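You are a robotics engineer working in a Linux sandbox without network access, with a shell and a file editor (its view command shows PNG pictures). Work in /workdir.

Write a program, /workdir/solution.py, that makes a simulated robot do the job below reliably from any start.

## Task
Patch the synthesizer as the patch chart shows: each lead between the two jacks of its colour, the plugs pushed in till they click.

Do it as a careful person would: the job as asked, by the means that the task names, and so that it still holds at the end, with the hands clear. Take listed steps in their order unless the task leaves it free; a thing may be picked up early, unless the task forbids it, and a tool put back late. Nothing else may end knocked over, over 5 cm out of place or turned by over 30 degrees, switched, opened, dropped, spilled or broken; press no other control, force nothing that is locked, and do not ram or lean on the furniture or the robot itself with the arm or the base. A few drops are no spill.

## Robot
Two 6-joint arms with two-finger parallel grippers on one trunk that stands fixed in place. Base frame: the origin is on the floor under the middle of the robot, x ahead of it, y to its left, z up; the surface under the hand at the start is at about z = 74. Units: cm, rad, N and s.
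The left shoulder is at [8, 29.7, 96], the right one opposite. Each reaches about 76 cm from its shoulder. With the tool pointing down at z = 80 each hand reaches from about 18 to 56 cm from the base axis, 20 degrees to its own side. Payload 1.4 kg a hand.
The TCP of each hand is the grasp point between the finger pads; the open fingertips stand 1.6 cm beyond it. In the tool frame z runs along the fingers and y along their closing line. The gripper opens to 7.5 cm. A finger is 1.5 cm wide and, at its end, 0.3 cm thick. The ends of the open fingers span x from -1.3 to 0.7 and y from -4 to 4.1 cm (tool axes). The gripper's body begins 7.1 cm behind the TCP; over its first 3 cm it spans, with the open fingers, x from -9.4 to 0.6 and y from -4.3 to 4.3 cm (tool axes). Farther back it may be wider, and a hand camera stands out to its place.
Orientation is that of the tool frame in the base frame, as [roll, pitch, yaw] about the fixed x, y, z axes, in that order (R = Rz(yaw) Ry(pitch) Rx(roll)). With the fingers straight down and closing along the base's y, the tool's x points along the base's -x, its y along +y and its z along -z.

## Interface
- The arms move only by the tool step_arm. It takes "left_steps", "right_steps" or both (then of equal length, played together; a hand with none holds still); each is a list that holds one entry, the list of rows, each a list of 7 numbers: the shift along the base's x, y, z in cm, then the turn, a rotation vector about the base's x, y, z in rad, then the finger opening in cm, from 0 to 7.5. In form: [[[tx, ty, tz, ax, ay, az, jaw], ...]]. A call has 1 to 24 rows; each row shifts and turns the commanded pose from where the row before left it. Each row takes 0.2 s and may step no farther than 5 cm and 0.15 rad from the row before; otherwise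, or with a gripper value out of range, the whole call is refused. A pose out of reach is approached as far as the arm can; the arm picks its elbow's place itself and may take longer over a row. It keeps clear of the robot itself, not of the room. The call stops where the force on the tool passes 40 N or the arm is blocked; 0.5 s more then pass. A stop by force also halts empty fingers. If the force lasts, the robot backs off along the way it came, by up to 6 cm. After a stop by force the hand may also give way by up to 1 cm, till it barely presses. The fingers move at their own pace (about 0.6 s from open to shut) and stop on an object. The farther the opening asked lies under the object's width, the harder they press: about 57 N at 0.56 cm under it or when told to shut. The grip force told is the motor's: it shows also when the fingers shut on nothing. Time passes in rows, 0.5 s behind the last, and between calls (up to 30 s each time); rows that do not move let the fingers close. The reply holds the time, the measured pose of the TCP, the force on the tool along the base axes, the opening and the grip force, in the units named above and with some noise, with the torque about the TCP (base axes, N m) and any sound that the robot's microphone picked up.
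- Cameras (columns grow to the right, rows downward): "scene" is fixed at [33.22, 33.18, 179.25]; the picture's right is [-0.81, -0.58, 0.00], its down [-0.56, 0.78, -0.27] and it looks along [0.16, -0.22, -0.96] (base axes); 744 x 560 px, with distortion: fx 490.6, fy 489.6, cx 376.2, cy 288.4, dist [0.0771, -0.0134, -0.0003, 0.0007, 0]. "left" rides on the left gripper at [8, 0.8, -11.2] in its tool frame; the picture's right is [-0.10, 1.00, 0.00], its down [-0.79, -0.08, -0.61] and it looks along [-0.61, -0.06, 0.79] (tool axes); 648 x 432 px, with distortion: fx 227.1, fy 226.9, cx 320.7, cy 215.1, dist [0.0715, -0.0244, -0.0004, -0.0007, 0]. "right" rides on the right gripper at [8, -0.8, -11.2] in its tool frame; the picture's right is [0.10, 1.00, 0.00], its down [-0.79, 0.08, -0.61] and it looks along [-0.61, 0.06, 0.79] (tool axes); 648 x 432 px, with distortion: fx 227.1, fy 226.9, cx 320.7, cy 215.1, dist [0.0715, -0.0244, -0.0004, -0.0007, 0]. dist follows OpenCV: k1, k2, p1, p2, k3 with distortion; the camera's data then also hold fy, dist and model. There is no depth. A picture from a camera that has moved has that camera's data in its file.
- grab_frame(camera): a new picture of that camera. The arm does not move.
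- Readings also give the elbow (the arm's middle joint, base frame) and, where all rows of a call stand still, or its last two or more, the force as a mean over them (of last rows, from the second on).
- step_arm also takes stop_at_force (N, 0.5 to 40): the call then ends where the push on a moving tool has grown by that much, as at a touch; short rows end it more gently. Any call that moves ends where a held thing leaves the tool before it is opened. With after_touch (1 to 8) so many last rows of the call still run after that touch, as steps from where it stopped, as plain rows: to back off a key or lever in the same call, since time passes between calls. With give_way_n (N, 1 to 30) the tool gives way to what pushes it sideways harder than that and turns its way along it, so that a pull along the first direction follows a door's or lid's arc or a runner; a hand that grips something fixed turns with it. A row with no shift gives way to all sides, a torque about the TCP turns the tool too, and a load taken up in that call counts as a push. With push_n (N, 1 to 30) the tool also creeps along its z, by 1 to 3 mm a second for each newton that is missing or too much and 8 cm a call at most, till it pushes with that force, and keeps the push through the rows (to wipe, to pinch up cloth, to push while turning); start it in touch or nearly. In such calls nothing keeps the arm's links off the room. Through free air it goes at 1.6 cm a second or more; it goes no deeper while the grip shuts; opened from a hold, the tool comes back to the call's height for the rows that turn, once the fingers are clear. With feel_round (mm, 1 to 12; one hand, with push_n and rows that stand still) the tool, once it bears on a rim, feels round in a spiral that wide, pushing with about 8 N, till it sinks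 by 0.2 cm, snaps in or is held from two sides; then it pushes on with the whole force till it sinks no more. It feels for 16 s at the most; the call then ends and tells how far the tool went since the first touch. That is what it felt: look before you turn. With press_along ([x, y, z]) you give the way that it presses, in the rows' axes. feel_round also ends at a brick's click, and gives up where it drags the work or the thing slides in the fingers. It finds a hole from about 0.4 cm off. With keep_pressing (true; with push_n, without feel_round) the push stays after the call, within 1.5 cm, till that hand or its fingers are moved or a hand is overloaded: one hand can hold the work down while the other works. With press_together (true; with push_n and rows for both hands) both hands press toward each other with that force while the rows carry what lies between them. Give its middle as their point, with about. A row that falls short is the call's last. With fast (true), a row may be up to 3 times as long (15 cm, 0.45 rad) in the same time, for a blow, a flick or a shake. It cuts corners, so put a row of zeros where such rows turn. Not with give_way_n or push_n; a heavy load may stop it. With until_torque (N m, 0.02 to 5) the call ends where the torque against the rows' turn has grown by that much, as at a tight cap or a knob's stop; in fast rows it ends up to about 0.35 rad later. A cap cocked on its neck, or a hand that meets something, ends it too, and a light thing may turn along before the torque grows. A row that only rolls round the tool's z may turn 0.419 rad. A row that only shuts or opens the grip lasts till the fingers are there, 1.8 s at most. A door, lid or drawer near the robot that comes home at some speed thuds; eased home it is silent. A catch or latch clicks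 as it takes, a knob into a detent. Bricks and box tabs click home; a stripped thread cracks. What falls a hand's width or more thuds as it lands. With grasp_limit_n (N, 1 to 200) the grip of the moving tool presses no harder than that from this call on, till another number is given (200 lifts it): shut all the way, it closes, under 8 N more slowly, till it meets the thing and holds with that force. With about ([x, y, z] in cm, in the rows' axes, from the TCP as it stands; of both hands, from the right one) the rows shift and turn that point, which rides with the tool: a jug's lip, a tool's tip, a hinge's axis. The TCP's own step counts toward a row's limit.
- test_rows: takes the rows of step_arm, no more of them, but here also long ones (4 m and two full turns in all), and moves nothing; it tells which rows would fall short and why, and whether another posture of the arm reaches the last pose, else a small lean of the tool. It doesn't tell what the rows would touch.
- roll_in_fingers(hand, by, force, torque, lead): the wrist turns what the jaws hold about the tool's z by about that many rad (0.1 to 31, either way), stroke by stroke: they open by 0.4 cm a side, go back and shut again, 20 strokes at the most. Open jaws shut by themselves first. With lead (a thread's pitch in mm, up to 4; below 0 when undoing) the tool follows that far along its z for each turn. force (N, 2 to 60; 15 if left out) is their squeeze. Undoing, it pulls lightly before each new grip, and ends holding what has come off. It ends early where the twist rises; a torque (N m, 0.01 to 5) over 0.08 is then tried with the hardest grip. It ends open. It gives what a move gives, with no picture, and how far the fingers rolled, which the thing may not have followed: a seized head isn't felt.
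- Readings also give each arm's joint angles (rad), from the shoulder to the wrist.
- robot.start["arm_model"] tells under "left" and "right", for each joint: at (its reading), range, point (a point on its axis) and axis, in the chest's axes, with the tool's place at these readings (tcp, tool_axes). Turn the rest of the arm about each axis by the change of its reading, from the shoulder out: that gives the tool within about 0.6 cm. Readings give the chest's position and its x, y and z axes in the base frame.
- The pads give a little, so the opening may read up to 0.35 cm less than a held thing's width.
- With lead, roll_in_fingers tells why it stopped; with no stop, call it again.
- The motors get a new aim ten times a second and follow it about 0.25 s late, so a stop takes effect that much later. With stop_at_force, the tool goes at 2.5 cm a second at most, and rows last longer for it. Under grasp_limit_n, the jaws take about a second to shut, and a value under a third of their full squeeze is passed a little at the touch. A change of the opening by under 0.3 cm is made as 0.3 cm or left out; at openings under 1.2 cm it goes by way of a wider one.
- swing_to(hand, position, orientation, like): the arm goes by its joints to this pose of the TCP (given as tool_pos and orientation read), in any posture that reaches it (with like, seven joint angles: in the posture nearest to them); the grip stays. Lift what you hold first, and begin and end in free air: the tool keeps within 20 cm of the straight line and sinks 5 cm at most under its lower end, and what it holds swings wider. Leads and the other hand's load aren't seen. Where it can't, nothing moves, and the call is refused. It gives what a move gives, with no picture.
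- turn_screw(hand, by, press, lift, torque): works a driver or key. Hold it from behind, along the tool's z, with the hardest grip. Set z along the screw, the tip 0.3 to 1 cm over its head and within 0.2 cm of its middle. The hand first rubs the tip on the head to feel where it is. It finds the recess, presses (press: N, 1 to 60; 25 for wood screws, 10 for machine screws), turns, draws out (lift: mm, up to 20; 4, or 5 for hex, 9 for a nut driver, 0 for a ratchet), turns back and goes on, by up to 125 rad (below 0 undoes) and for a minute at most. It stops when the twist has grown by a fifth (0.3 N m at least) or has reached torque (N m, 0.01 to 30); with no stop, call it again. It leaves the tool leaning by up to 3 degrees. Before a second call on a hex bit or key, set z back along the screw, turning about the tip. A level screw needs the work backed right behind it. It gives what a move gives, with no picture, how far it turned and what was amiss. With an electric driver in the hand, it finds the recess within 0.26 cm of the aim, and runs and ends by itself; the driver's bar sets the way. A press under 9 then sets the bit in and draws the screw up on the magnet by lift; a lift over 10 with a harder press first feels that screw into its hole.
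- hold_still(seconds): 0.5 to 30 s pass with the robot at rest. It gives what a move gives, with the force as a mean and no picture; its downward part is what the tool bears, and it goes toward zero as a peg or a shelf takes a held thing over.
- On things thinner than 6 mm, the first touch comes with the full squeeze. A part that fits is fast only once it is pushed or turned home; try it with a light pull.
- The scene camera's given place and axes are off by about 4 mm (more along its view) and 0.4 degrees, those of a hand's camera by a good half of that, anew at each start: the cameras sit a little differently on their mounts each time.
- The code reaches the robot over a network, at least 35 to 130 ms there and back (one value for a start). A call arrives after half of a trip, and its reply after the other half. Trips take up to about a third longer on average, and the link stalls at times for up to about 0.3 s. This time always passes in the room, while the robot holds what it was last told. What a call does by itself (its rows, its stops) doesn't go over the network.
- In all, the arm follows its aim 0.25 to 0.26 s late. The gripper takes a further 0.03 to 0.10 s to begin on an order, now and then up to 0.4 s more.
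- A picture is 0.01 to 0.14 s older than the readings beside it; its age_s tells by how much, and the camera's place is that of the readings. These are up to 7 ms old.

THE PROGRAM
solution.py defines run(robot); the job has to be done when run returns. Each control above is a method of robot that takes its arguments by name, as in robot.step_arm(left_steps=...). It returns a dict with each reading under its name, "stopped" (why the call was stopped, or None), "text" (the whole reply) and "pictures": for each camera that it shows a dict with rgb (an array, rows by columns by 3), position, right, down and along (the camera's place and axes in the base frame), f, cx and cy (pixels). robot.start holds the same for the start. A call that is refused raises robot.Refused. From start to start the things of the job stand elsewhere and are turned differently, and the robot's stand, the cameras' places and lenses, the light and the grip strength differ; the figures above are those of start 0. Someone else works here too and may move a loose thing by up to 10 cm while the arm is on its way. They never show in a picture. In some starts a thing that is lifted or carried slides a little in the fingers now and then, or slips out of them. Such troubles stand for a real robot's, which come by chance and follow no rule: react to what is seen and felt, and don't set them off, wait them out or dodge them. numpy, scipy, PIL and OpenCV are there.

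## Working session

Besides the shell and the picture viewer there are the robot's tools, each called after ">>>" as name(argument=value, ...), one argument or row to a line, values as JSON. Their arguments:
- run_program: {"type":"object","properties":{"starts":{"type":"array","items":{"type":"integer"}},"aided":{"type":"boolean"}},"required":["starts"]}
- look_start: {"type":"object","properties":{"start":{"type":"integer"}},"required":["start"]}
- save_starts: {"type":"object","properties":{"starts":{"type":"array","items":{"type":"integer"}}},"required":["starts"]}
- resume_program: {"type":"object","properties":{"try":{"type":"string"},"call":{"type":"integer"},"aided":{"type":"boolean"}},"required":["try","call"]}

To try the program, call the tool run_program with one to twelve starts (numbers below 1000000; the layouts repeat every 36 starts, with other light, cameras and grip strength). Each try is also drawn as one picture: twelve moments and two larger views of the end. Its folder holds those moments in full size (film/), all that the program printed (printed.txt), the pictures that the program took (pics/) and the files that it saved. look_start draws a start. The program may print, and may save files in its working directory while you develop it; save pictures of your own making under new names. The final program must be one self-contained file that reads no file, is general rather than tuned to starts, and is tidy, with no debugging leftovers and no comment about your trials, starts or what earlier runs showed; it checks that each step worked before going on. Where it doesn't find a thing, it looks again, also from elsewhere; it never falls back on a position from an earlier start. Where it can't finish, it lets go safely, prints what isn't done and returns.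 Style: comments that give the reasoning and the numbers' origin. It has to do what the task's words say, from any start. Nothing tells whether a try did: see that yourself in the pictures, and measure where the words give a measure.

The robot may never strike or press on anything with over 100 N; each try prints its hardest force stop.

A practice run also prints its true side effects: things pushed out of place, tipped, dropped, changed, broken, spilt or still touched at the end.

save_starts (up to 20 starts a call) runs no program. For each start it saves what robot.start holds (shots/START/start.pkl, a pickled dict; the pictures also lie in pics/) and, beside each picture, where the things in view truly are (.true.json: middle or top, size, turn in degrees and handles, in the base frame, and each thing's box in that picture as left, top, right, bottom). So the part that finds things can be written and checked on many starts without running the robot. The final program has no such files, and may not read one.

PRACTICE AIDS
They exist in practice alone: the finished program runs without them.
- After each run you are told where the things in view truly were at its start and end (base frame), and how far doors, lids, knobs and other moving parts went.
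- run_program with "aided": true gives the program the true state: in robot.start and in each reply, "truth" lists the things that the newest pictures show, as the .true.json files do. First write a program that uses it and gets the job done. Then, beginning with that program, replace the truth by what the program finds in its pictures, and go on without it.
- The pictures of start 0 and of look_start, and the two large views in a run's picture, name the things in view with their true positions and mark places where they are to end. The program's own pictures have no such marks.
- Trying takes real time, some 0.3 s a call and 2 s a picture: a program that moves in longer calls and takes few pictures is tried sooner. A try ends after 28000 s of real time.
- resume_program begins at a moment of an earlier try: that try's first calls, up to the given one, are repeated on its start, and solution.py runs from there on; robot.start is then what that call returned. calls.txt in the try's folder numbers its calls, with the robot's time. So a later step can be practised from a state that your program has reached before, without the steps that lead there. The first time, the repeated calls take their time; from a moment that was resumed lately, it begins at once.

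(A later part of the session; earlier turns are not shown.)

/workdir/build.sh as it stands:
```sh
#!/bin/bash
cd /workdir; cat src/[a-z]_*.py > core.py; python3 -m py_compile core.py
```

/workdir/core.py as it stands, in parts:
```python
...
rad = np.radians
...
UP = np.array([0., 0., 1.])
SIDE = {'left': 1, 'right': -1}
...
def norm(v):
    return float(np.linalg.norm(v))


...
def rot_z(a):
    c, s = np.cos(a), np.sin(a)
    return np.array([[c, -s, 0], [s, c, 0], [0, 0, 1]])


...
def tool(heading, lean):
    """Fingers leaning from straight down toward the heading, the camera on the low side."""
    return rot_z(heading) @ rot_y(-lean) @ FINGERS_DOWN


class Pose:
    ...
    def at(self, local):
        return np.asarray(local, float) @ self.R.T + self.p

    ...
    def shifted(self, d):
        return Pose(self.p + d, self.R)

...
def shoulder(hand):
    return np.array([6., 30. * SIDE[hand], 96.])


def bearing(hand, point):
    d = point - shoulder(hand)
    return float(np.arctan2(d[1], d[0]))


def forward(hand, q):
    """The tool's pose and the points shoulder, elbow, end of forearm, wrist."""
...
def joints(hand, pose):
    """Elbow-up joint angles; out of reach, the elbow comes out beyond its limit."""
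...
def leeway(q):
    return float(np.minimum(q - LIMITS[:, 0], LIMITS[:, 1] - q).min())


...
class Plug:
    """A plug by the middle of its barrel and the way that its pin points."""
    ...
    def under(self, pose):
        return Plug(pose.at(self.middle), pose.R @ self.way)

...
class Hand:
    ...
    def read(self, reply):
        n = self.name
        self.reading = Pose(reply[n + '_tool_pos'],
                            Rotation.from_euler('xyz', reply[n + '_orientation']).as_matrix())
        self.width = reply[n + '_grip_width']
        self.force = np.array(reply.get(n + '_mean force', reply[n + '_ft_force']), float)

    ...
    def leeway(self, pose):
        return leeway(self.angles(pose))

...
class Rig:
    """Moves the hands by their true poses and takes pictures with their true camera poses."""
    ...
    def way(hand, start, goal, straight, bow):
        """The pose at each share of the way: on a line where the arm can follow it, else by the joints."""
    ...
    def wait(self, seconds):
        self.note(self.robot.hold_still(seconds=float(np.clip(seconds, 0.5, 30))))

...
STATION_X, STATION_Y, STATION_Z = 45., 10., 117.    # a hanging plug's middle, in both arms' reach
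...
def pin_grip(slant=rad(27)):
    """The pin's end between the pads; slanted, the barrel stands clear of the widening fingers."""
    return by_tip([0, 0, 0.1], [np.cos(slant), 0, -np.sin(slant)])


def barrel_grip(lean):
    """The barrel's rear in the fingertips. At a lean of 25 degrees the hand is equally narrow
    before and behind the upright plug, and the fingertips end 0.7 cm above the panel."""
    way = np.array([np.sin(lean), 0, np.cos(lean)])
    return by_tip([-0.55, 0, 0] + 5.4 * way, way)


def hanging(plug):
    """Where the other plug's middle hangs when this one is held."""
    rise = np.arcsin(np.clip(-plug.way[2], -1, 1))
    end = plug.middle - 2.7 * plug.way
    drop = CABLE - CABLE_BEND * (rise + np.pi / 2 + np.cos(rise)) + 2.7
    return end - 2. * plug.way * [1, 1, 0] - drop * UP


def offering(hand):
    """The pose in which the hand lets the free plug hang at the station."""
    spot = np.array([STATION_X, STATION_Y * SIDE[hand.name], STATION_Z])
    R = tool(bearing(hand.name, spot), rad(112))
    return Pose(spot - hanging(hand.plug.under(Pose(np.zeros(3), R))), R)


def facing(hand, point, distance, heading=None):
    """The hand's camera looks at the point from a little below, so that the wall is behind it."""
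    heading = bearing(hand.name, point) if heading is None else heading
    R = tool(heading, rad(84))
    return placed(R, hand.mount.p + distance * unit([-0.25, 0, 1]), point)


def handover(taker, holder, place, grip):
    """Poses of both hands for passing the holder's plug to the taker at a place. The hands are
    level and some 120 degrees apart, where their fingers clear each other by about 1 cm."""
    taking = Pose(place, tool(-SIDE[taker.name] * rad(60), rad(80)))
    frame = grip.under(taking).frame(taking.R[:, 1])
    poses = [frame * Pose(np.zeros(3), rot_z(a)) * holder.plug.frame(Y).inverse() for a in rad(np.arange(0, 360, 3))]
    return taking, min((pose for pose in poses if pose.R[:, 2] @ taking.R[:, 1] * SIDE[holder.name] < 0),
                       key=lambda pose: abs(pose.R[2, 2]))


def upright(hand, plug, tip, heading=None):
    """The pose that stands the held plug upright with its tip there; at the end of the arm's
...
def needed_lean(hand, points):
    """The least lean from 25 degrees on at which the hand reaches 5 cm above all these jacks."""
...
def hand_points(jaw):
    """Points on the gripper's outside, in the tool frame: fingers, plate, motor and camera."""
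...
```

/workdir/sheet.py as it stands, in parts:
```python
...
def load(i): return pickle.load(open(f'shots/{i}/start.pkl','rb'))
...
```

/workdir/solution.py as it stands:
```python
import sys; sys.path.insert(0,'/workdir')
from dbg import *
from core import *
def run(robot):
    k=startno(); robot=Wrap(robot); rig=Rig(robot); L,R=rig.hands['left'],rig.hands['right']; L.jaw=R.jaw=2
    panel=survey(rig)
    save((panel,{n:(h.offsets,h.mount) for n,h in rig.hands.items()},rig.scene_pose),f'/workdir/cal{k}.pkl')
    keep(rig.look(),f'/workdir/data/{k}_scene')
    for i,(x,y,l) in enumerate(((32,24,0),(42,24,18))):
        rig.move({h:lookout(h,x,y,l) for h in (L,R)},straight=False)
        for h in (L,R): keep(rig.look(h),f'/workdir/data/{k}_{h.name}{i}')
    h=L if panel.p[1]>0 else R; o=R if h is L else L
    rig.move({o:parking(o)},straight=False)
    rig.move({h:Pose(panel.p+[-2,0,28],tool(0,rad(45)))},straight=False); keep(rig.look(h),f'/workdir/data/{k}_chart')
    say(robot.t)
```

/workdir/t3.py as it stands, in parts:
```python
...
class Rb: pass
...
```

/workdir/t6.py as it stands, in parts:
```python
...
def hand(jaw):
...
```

```bash
cd /workdir && for r in 013 014 015 016 017; do echo "== $r"; cat runs/${r}_start0/solution.py; done; tail -30 runs/017_start0/log.txt | cut -c1-220
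```

```text
== 013
import sys; sys.path.insert(0,'/workdir')
from x1 import *
def run(robot):
    robot=Wrap(robot); rig,panel=restore(robot,'/workdir/runs/010_start0/hang.pkl'); L,R=rig.hands['left'],rig.hands['right']
    catch(rig,robot,L)
    gI,gH,d=take_poses(R,L,np.array([42,-3,122.]),rad(60)); say(R.leeway(gI),L.leeway(gH),gH.R[:,2],gH.R[:,0])
    rig.move({L:gH,R:gI.shifted(-12*level(rad(60))+[0,0,-6])},gently=True); rig.look()
    rig.grip(R,3)
    rig.move({R:gI.shifted(-14*d)}); rig.look(R)
    take(rig,robot,R,L,gI,d)
    state(rig,robot,'taken',panel)
    rig.move({R:Pose([45,0,137],tool(rad(45),rad(90))),L:Pose([33,7,110],tool(rad(-45),rad(85)))},gently=True)
    catch(rig,robot,L); rig.look()
    state(rig,robot,'both',panel)
== 014
import sys; sys.path.insert(0,'/workdir')
from x1 import *
def run(robot):
    robot=Wrap(robot); rig,panel=restore(robot,'/workdir/runs/010_start0/hang.pkl'); L,R=rig.hands['left'],rig.hands['right']
    rig.move({R:Pose([42,-12,149],tool(rad(27),rad(120))),L:Pose([34,-3,117],tool(rad(-49),rad(80)))},gently=True)
    catch(rig,robot,L)
    gI,gH,d=take_poses(R,L,np.array([42,-3,122.]),rad(60)); say(R.leeway(gI),L.leeway(gH),gH.R[:,2],gH.R[:,0])
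    rig.move({L:gH,R:gI.shifted(-12*level(rad(60))+[0,0,-6])},gently=True); rig.look()
    rig.grip(R,3)
    rig.move({R:gI.shifted(-14*d)}); rig.look(R)
    take(rig,robot,R,L,gI,d)
    state(rig,robot,'taken',panel)
    rig.move({R:Pose([48,-9,140],tool(rad(27),rad(105))),L:Pose([34,-3,117],tool(rad(-49),rad(80)))},gently=True)
    catch(rig,robot,L); rig.look()
    state(rig,robot,'both',panel)
== 015
import sys; sys.path.insert(0,'/workdir')
from x1 import *
def run(robot):
    robot=Wrap(robot); rig,panel=restore(robot,'/workdir/runs/014_start0/both.pkl'); L,R=rig.hands['left'],rig.hands['right']
    R.plug=Pose(BAR.p+0.4*dB,BAR.R)
    J=panel.at(jack_place((2,0))); hI=bearing('right',J); hH=bearing('left',J)
    say(J,R.leeway(over(R,J,hI,3)),R.leeway(over(R,J,hI,8)))
    C=np.array([46,-4,0])
    rig.move({L:beside(L,C,hH,112),R:Pose([46,-4,124],tool(hI,rad(80)))}); rig.look()
    rig.move({L:beside(L,J,hH,101),R:placed(tool(hI,rad(50)),R.plug.p,J+[0,0,17])}); rig.look()
    rig.move({L:beside(L,J,hH,96),R:over(R,J,hI,3)}); rig.look(); rig.look(L)
    e=servo(rig,R,panel)
    g=over(R,J-e,hI,0.8); rig.move({R:g},speed=5); rig.settle(R,g); e=servo(rig,R,panel); rig.look(L); say(P(robot),R.pose.at(R.plug.at([0,0,-3.6])))
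    state(rig,robot,'over',panel,J,e)
    g=over(R,J-e,hI,0.8); rig.settle(R,g)
    for k in range(5):
        rig.send({R:[R.aim.shifted([0,0,-0.25*j]) for j in (1,2,3,4)]},stop_at_force=12); say(R.pose.at(R.plug.p)-(J-e),R.force,rig.stopped,rig.heard)
        if rig.stopped: break
    rig.look(R); rig.look(L); say(P(robot))
== 016
import sys; sys.path.insert(0,'/workdir')
from x1 import *
def run(robot):
    robot=Wrap(robot); rig,panel=restore(robot,'/workdir/runs/014_start0/both.pkl'); L,R=rig.hands['left'],rig.hands['right']
    R.plug=Pose(BAR.p+0.7*dB,BAR.R)
    J=panel.at(jack_place((2,0))); hI=bearing('right',J); hH=bearing('left',J)
    C=np.array([46,-4,0])
    rig.move({L:beside(L,C,hH,112),R:Pose([46,-4,124],tool(hI,rad(80)))}); rig.look()
    rig.move({L:beside(L,J,hH,101),R:placed(tool(hI,rad(50)),R.plug.p,J+[0,0,17])}); rig.look()
    rig.move({L:beside(L,J,hH,96),R:over(R,J,hI,3)}); rig.look(); rig.look(L)
    e=servo(rig,R,panel)
    g=over(R,J-e,hI,0.6); rig.move({R:g},speed=5); e=servo(rig,R,panel); say(P(robot),R.pose.at(R.plug.p)-(J-e))
    state(rig,robot,'over',panel,J,e)
    rig.send({R:[R.aim]*2},push_n=15,feel_round=5,press_along=[0,0,-1]); say(R.pose.at(R.plug.p)-(J-e),R.force,rig.stopped,rig.heard)
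    rig.look(R); rig.look(L); say(P(robot))
    state(rig,robot,'felt',panel,J,e)
== 017
import sys; sys.path.insert(0,'/workdir')
from x1 import *
def run(robot):
    robot=Wrap(robot); rig,panel,J,e=restore(robot,'/workdir/runs/016_start0/felt.pkl'); L,R=rig.hands['left'],rig.hands['right']
    rig.grip(R,2.8); rig.move({R:R.aim.shifted([0,0,6])}); rig.look(R); rig.look(L); say(P(robot))
    hI=rad(58)
    gI,gH,d=take_poses(R,L,np.r_[(J+3*level(hI))[:2],99],hI); say(R.leeway(gI),L.leeway(gH),gH.R[:,2])
    rig.move({R:gI.shifted(-11*d)}); rig.move({L:gH}); rig.look(R); rig.look()
    take(rig,robot,R,L,gI,d)
    state(rig,robot,'taken2',panel)
    R.plug=Pose(BAR.p+0.4*dB,BAR.R)
    J=panel.at(jack_place((1,0))); hI=bearing('right',J)
    rig.move({L:beside(L,J-8*level(bearing('left',J)),bearing('left',J),100)})
    rig.move({R:over(R,J,hI,4)}); rig.look(); rig.look(L)
    e=servo(rig,R,panel)
    g=over(R,J-e,hI,0.6); rig.move({R:g},speed=5); e=servo(rig,R,panel); say(P(robot),R.pose.at(R.plug.p)-(J-e))
    state(rig,robot,'over',panel,J,e)
    rig.send({R:[R.aim]*2},push_n=15,feel_round=5,press_along=[0,0,-1]); say(R.pose.at(R.plug.p)-(J-e),R.force,rig.stopped,rig.heard)
    rig.look(R); rig.look(L); say(P(robot))
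    rig.grip(R,2.8); rig.move({R:R.aim.shifted([0,0,10])}); rig.move({R:parking(R)},straight=False); rig.look(L); rig.look(); say(P(robot))
    state(rig,robot,'done',panel,J,e)
  #76 88.1 r:[50.7, 2.25, 82.43] F[1.6, 1.3, 1.4] w2.74  
  #77 89.1 r:[50.76, 2.14, 88.03] F[-6.6, -4.6, -2.2] w2.74  
  #78 grab_frame {'camera': 'right'}
  #79 grab_frame {'camera': 'left'}
[array([51.4,  1.7, 79.8]), array([40.8,  8.1, 99.2])]
0.970706272163981 0.3187739310274509 [ 0.46 -0.89  0.01]
  #80 92.0 r:[47.78, -2.77, 105.73] F[2.4, 0.3, 2.0] w2.74  
  #81 95.2 l:[53.75, 8.35, 97.56] F[-2.8, 1.0, 0.5] w0.38  
  #82 grab_frame {'camera': 'right'}
  #83 grab_frame {'camera': 'scene'}
  #84 96.4 r:[49.41, -0.07, 103.52] F[-5.4, -3.9, -0.5] w3.04  
  #85 grab_frame {'camera': 'right'}
  #86 98.3 r:[52.91, 4.47, 100.33] F[-6.4, -9.8, 3.5] w3.04  
  #87 99.1 r:[52.15, 5.2, 99.27] F[0.8, 0.7, 1.7] w3.04  
  #88 100.1 r:[52.37, 5.02, 99.46] F[0.4, 0.4, 1.6] w3.08  
  #89 100.9 r:[52.41, 4.95, 99.63] F[3.9, 1.9, -0.3] w3.08  
  #90 grab_frame {'camera': 'right'}
before [-0.37 -0.14  1.57] [0.21 0.   1.63]
  #91 102.2 r:[51.85, 5.36, 99.6] F[-3.7, 1.2, 1.5] w1.29  
  #92 103.5 l:[53.92, 8.45, 97.63] F[2.3, 0.3, -2.3] w2.96  
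  #93 104.5 l:[50.48, 14.53, 97.13] F[3.4, -0.3, -2.5] w2.96  
  #94 grab_frame {'camera': 'left'}
  #95 grab_frame {'camera': 'right'}
taken 1.29 [-0.44 -1.07  1.48]
STATE taken2 95
  #96 107.9 l:[30.75, 15.91, 101.31] F[0.5, 0.1, -2.5] w2.96  
```

View /workdir/runs/017_start0/film.png

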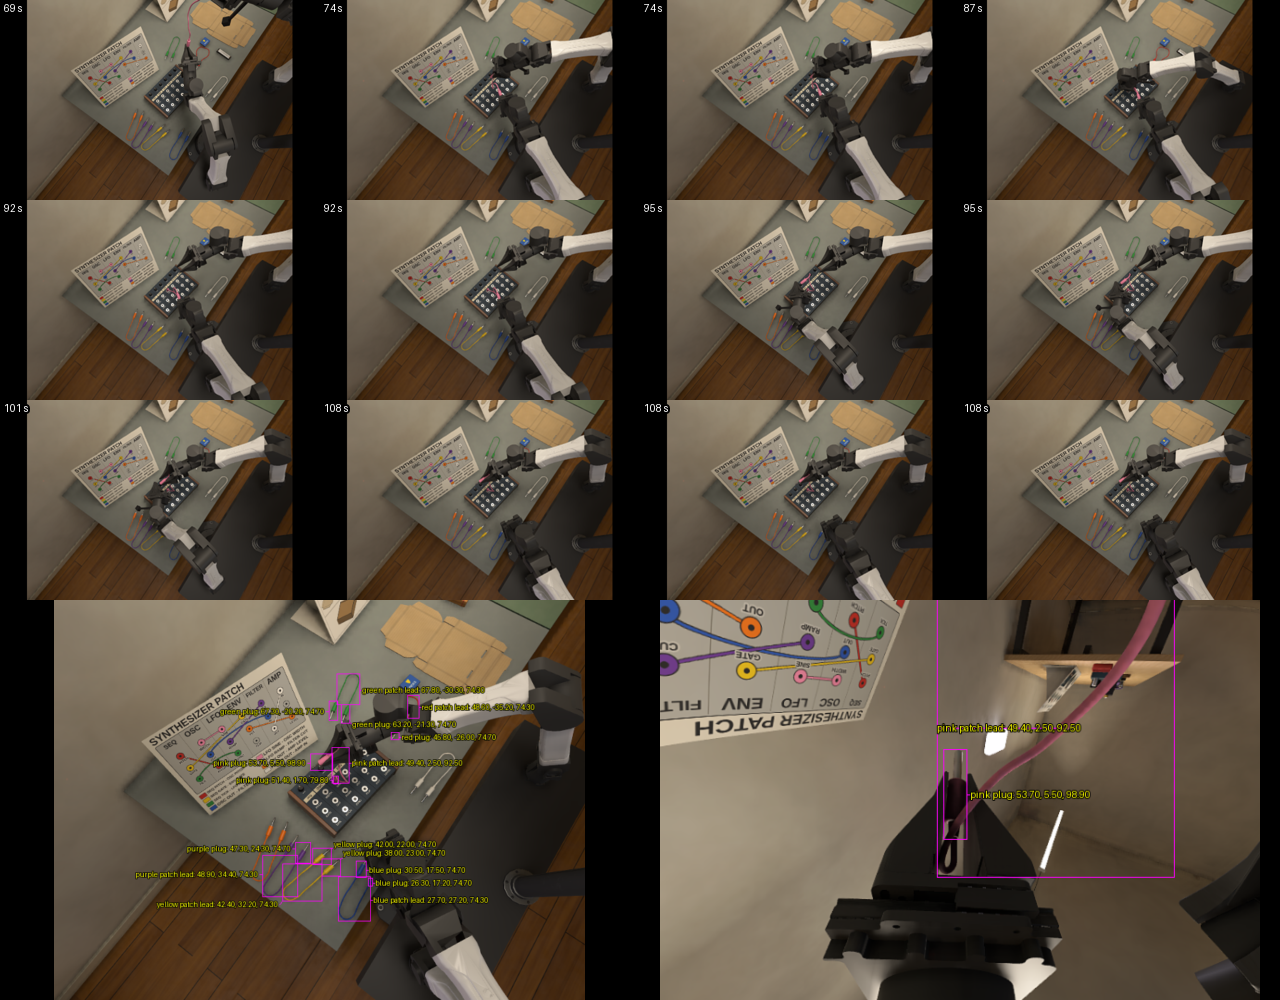

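```bash
cd /workdir && cat runs/017_start0/printed.txt | tail -20; cat runs/016_start0/log.txt | cut -c1-250 | tail -22; cat runs/014_start0/log.txt | cut -c1-200 | head -60
```

```text
[array([51.4,  1.7, 79.8]), array([40.8,  8.1, 99.2])]
0.970706272163981 0.3187739310274509 [ 0.46 -0.89  0.01]
before [-0.37 -0.14  1.57] [0.21 0.   1.63]
taken 1.29 [-0.44 -1.07  1.48]
Traceback (most recent call last):
  File "solution.py", line 14, in run
    rig.move({R:over(R,J,hI,4)}); rig.look(); rig.look(L)
    ~~~~~~~~^^^^^^^^^^^^^^^^^^^^
  File "/workdir/core.py", line 432, in move
    ways = {hand: self.way(hand, hand.aim, goal, straight) for hand, goal in goals.items()}
                  ~~~~~~~~^^^^^^^^^^^^^^^^^^^^^^^^^^^^^^^^
  File "/workdir/core.py", line 449, in way
    raise Trouble(f'the {hand.name} hand cannot reach {np.round(goal.p)}')
core.Trouble: the right hand cannot reach [51.  6. 89.]
  #63 71.8 l:[33.16, 2.57, 113.23] F[-2.3, 2.0, -4.3] w0.38 r:[46.39, -4.26, 124.93] F[2.1, 0.6, 1.5] w1.25  
  #64 grab_frame {'camera': 'scene'}
  #65 73.9 l:[37.67, 9.0, 102.46] F[-0.9, -0.3, 1.0] w0.38 r:[48.81, 0.52, 102.03] F[-2.4, -1.7, 1.3] w1.25  
  #66 grab_frame {'camera': 'scene'}
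  #67 75.6 l:[37.9, 8.95, 97.43] F[-0.3, -0.7, 1.2] w0.38 r:[51.12, 2.15, 88.3] F[-1.8, -2.0, 0.8] w1.25  
  #68 grab_frame {'camera': 'scene'}
  #69 grab_frame {'camera': 'left'}
  #70 grab_frame {'camera': 'right'}
servo 9 [ 0.14 -0.16 -0.02  0.09  0.33  0.04] [-0.03 -0.13 -0.08]
  #71 77.3 r:[50.98, 2.39, 86.0] F[5.7, 4.5, 0.4] w1.25  
  #72 grab_frame {'camera': 'right'}
servo 11 [ 0.13 -0.16 -0.01 -0.04  0.1  -0.15] [-0.03 -0.3  -0.17]
[array([51.6,  1.8, 83. ]), array([40.8,  8. , 99.3])] [ 0.12 -0.09  0.51]
STATE over 72
  #73 86.9 r:[50.77, 2.2, 82.57] F[3.7, 3.2, 3.7] w1.25 {'push_n': 15, 'feel_round': 5, 'press_along': [0, 0, -1]} {'stopped': 'stopped in row 2 (right hand): it sank and bears again, or is held from two sides; the commanded pose is now the measured 
[-0.1  -0.34 -2.92] [-0.95 -0.81  8.99] stopped in row 2 (right hand): it sank and bears again, or is held from two sides; the commanded pose is now the measured one snap
  #74 grab_frame {'camera': 'right'}
  #75 grab_frame {'camera': 'left'}
[array([51.4,  1.7, 79.8]), array([40.8,  8.1, 99.2])]
STATE felt 75
  #18 31.0 l:[33.52, -3.86, 118.83] F[-1.3, 1.5, -1.8] w7.49 r:[41.97, -12.5, 149.54] F[0.8, 1.7, 1.2] w1.25  
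  #19 grab_frame {'camera': 'left'}
  #20 32.3 l:[42.76, -8.55, 121.1] F[-4.6, 2.8, -4.4] w5.02  
  #21 grab_frame {'camera': 'left'}
  #22 33.5 l:[42.76, -8.55, 121.12] F[-2.2, 2.3, -2.8] w5.02 r:[41.97, -12.52, 149.53] F[1.6, 0.9, 2.1] w1.25 {'seconds': 0.5} 
  #23 grab_frame {'camera': 'left'}
hang [ 46.5 -10.5 117.5] [ 46.8 -11.1 117.5]
  #24 35.6 l:[43.2, -8.21, 115.62] F[1.7, -1.0, 1.1] w5.02  
  #25 grab_frame {'camera': 'left'}
  #26 36.9 l:[45.6, -11.36, 115.76] F[-3.4, 3.6, -0.5] w5.02  
  #27 37.7 l:[45.96, -11.19, 115.52] F[-2.2, 1.9, 0.1] w5.02  
  #28 38.5 l:[45.85, -11.33, 115.58] F[-2.4, 2.3, -0.1] w5.02  
  #29 grab_frame {'camera': 'left'}
  #30 40.0 l:[45.9, -11.32, 115.48] F[1.3, -1.5, -0.3] w0.42  
  #31 grab_frame {'camera': 'left'}
caught 0.42 [-3.39 -0.14  1.59] [-3.26  0.    1.62]
0.9854218208629351 0.9633565926464067 [ 0.49 -0.87  0.01] [ 0.68  0.38 -0.63]
  #32 44.3 l:[43.63, 0.53, 120.81] F[0.8, -2.0, -1.3] w0.42 r:[36.67, -13.61, 116.54] F[-1.5, -0.2, -1.5] w1.25  
  #33 grab_frame {'camera': 'scene'}
  #34 45.6 r:[36.67, -13.6, 116.53] F[-0.3, 1.1, 0.5] w2.96  
  #35 47.0 r:[36.75, -13.11, 130.59] F[-1.7, -0.2, -4.0] w2.96  
  #36 grab_frame {'camera': 'right'}
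  #37 48.1 r:[39.59, -8.15, 126.82] F[1.8, -0.1, 3.4] w2.96  
  #38 grab_frame {'camera': 'right'}
  #39 50.0 r:[42.25, -2.86, 122.93] F[-1.7, -1.0, 2.0] w2.96  
  #40 50.8 r:[42.49, -3.06, 122.67] F[0.0, 0.8, 2.3] w2.96  
  #41 grab_frame {'camera': 'right'}
before [ 0.54 -0.24  2.24] [0.21 0.   1.63]
  #42 52.1 r:[42.29, -3.0, 122.62] F[-1.6, -0.7, 2.6] w1.29  
  #43 53.3 l:[43.66, 0.61, 120.5] F[0.5, 0.5, -0.5] w3.04  
  #44 54.3 l:[40.14, 6.69, 120.72] F[3.6, -2.2, 1.5] w3.04  
  #45 grab_frame {'camera': 'left'}
  #46 grab_frame {'camera': 'right'}
taken 1.25 [ 0.49 -0.76  2.3 ]
STATE taken 46
  #47 58.9 l:[33.49, -3.8, 118.77] F[0.5, -0.5, 1.3] w3.04 r:[48.02, -9.55, 140.8] F[3.4, 1.5, 4.4] w1.25  
  #48 grab_frame {'camera': 'left'}
  #49 60.4 l:[45.26, -11.55, 116.82] F[-5.8, 4.8, -4.0] w5.02  
  #50 grab_frame {'camera': 'left'}
  #51 61.6 l:[45.27, -11.56, 116.81] F[-2.3, 1.7, -1.6] w5.02 r:[48.08, -9.52, 140.64] F[1.3, 1.1, 2.3] w1.25 {'seconds': 0.5} 
  #52 grab_frame {'camera': 'left'}
hang [ 49.1 -13.3 113.2] [ 50.3 -10.1 113. ]
  #53 63.7 l:[46.7, -7.32, 111.03] F[-2.2, 1.9, 2.1] w5.02  
  #54 grab_frame {'camera': 'left'}
  #55 65.0 l:[49.15, -10.17, 111.22] F[-3.5, 3.0, 0.4] w5.02  
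  #56 65.8 l:[49.51, -10.36, 110.96] F[-4.6, 3.7, 0.9] w5.02  
  #57 66.6 l:[49.42, -10.35, 110.85] F[1.2, -1.7, -0.5] w5.02  
  #58 67.4 l:[49.28, -10.38, 110.98] F[0.6, -0.4, -3.4] w5.02  
  #59 grab_frame {'camera': 'left'}
  #60 68.9 l:[49.28, -10.36, 111.04] F[0.0, -0.4, 0.2] w0.42  
  #61 grab_frame {'camera': 'left'}
caught 0.42 [-3.59  0.04  1.85] [-3.26  0.    1.62]
  #62 grab_frame {'camera': 'scene'}
STATE both 62
```

```bash
cd /workdir && python3 - <<'E'
import re
s=open('src/g_plan.py').read()
old=s[s.index('def offering(hand):'):s.index('def facing(')]
new='''def offering(hand):
    """The pose in which the hand lets the free plug hang at the station. A cable that would leave
    the held plug upward could fall to any side, so the hand then rolls it toward the middle."""
    spot = np.array([STATION_X, STATION_Y * SIDE[hand.name], STATION_Z])
    R = tool(bearing(hand.name, spot), rad(112))
    if hand.hold != 'barrel' and hand.plug.way[0] > 0:
        R = R @ rot_z(SIDE[hand.name] * rad(90))
    return Pose(spot - hanging(hand.plug.under(Pose(np.zeros(3), R))), R)


'''
s=s.replace(old,new)
s=s.replace("taking = Pose(place, tool(-SIDE[taker.name] * rad(60), rad(80)))","""between = (bearing('left', place) + bearing('right', place)) / 2
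    taking = Pose(place, tool(between - SIDE[taker.name] * rad(60), rad(80)))""")
open('src/g_plan.py','w').write(s)
E
./build.sh; cat > t15.py <<'E'
from dbg import *
from core import *
from t3 import Rb
robot=Rb(); robot.start=pickle.load(open('shots/0/start.pkl','rb')); rig=Rig(robot); L,R=rig.hands['left'],rig.hands['right']
S=pickle.load(open('synths.pkl','rb')); print(type(S), list(S.items())[:2] if isinstance(S,dict) else S[:2])
for I,H in ((L,R),(R,L)):
    for hold,pl in (('across',Plug([0,0,1],[1,0,0])),('across',Plug([0,0,1],[-1,0,0])),('pin',pin_grip()),('barrel',barrel_grip(rad(25)))):
        I.hold,I.plug=hold,pl; p=offering(I); print(I.name,hold,p.p,'rear',-p.R@pl.way,round(I.leeway(p),2))
    H.plug=pin_grip()
    for z in (125,130,135,140):
        g=barrel_grip(rad(25)); a,b=handover(I,H,np.array([42,3*SIDE[I.name],z]),g); w=a.R@g.way
        print(z,[round(x,2) for x in (I.leeway(a),I.leeway(a.shifted(-14*w)),H.leeway(b),H.leeway(b.shifted(-7*b.R[:,2])))],hanging(g.under(a)),b.R[:,0])
E
python3 t15.py
```

```text
<class 'dict'> [(0, (array([46.94,  0.11, 79.1 ]), np.float64(-0.13962634015954636))), (1, (array([ 40.95, -30.35,  79.1 ]), np.float64(-0.03490658503988659)))]
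left across [ 46.32  14.61 143.74] rear [-0.46 -0.89  0.  ] 0.49
left across [ 42.61  11.23 148.42] rear [ 0.33 -0.17 -0.93] 0.31
left pin [ 45.21  19.1  142.67] rear [-0.03 -0.98  0.17] 0.55
left barrel [ 48.56   8.17 143.45] rear [-0.89  0.46  0.05] 0.56
125 [0.93, 0.57, 0.86, 0.7] [40.36  5.54 99.98] [ 0.7  -0.31 -0.64]
130 [0.56, -0.21, 0.86, 0.7] [ 40.36   5.54 104.98] [ 0.7  -0.31 -0.64]
135 [-0.21, -0.21, 0.77, 0.7] [ 40.36   5.54 109.98] [ 0.7  -0.31 -0.64]
140 [-0.21, -0.21, 0.3, 0.56] [ 40.36   5.54 114.98] [ 0.7  -0.31 -0.64]
right across [ 46.32 -14.61 143.74] rear [-0.46  0.89  0.  ] 0.49
right across [ 42.61 -11.23 148.42] rear [ 0.33  0.17 -0.93] 0.31
right pin [ 45.21 -19.1  142.67] rear [-0.03  0.98  0.17] 0.55
right barrel [ 48.56  -8.17 143.45] rear [-0.89 -0.46  0.05] 0.56
125 [0.93, 0.57, 0.86, 0.7] [40.36 -5.54 99.98] [ 0.7   0.31 -0.64]
130 [0.56, -0.21, 0.86, 0.7] [ 40.36  -5.54 104.98] [ 0.7   0.31 -0.64]
135 [-0.21, -0.21, 0.77, 0.7] [ 40.36  -5.54 109.98] [ 0.7   0.31 -0.64]
140 [-0.21, -0.21, 0.3, 0.56] [ 40.36  -5.54 114.98] [ 0.7   0.31 -0.64]
```

```bash
cd /workdir && cat > t15.py <<'E'
from dbg import *
from core import *
from t3 import Rb
robot=Rb(); robot.start=pickle.load(open('shots/0/start.pkl','rb')); rig=Rig(robot); L,R=rig.hands['left'],rig.hands['right']
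S=pickle.load(open('synths.pkl','rb'))
print(np.array([[*S[k][0][:2],np.degrees(S[k][1])] for k in S]).T.round(0))
print([(k,pickle.load(open(f'cal{k}.pkl','rb'))[0].p[:2].round(1)) for k in range(12)])
from scipy.spatial.distance import cdist
I,H=R,L; H.plug=pin_grip(); P=hand_points(3)
for x in (30,36,42,48,55):
  out=[]
  for y in (-30,-20,-10,0,10,18):
    J=np.array([x,y,79.1]); lean=needed_lean(I,[J]); g=barrel_grip(lean)
    place=np.r_[max(J[0],38),J[1],101]
    a,b=handover(I,H,place,g); w=a.R@g.way; wait=b.shifted(-9*b.R[:,2]); up=upright(I,g,J+3*UP); lo=upright(I,g,J-3*UP)
    c=min(cdist(u.at(P),wait.at(P)).min() for u in (up,lo,upright(I,g,J+10*UP)))
    out.append('%2.0f %4.1f %4.1f %4.1f %4.1f c%2.0f r%2.0f|'%(np.degrees(lean),I.leeway(a),I.leeway(a.shifted(-14*w)),H.leeway(b),H.leeway(wait),c,norm((forward('left',joints('left',wait))[1][3]-shoulder('left'))[:2])))
  print(x,*out)
E
python3 t15.py
```

```text
[[ 47.  41.  42.  47.  44.  50.  44.  38.  48.  40.  43.  45.  49.  39.  47.  37.  49.  40.  43.  42.  44.  40.  47.  47.  42.  40.  46.  36.  44.  49.  45.  44.  36.
   50.  50.  41.]
 [  0. -30.  -1.  -1.  -5.   5.   0.  -2.  -6.   6. -14.   5. -11. -16. -16.  -0.  -1.  -5.  -6.  -0. -11. -10.  -5.  -2.  -6. -13.  -9.  -0.   5.  -5.  -9.  -1. -10.
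  -14. -16.   6.]
 [ -8.  -2.   0.   6.   6.   0.   0.  -2.  12.  -4.   0.   2.   2.   6.  -2. -10.   2.   2.   2.   0.  -4.   6.  -6.  -2.   2.   2.   4.   6.  10.  -2.   0.  -2.  -8.
   -4.   0.   2.]]
[(0, array([46.2,  0.7])), (1, array([ 42.5, -17.9])), (2, array([41.6, -0.9])), (3, array([47. , -1.3])), (4, array([45.3, -4.6])), (5, array([50.2,  4.5])), (6, array([44.4, -2.5])), (7, array([38.2, -2.3])), (8, array([47.6, -5.4])), (9, array([39.4,  5.5])), (10, array([ 44.1, -10.3])), (11, array([44. ,  4.8]))]
30 25  0.4  0.1  0.8  0.6 c 8 r47| 25  0.4  0.3  0.6  0.4 c 7 r37| 25  0.5  0.6  0.4  0.3 c 6 r27| 25  0.6  0.6  0.3  0.1 c 5 r20| 25  0.9  0.8  0.2 -0.0 c 4 r16| 25  1.0  0.9  0.1 -0.0 c 3 r15|
36 25  0.4  0.1  0.8  0.6 c 5 r47| 25  0.4  0.3  0.6  0.4 c 4 r37| 25  0.5  0.6  0.4  0.3 c 4 r27| 25  0.6  0.6  0.3  0.1 c 3 r20| 25  0.9  0.8  0.2 -0.0 c 3 r16| 26  1.0  0.9  0.1 -0.0 c 3 r15|
42 25  0.5  0.2  0.7  0.6 c 6 r50| 25  0.5  0.4  0.6  0.5 c 5 r40| 25  0.6  0.6  0.5  0.4 c 5 r31| 25  0.8  0.7  0.4  0.3 c 4 r24| 25  1.0  0.8  0.3  0.1 c 5 r20| 33  1.0  0.8  0.2  0.1 c 5 r21|
48 25  0.7  0.4  0.3  0.6 c 6 r53| 25  0.7  0.5  0.8  0.6 c 5 r44| 25  0.8  0.6  0.6  0.4 c 5 r36| 25  0.9  0.7  0.4  0.4 c 5 r30| 29  0.9  0.8  0.4  0.3 c 5 r27| 42  0.9  0.8  0.3  0.0 c 5 r32|
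55 25  0.7  0.4 -0.2  0.4 c 6 r58| 25  0.8  0.5  0.7  0.6 c 6 r50| 25  0.8  0.6  0.7  0.6 c 5 r43| 27  0.9  0.7  0.6  0.5 c 5 r38| 41  0.9  0.8  0.4  0.2 c 5 r39| 54  0.5  0.3 -1.5 -1.5 c 8 r46|
```

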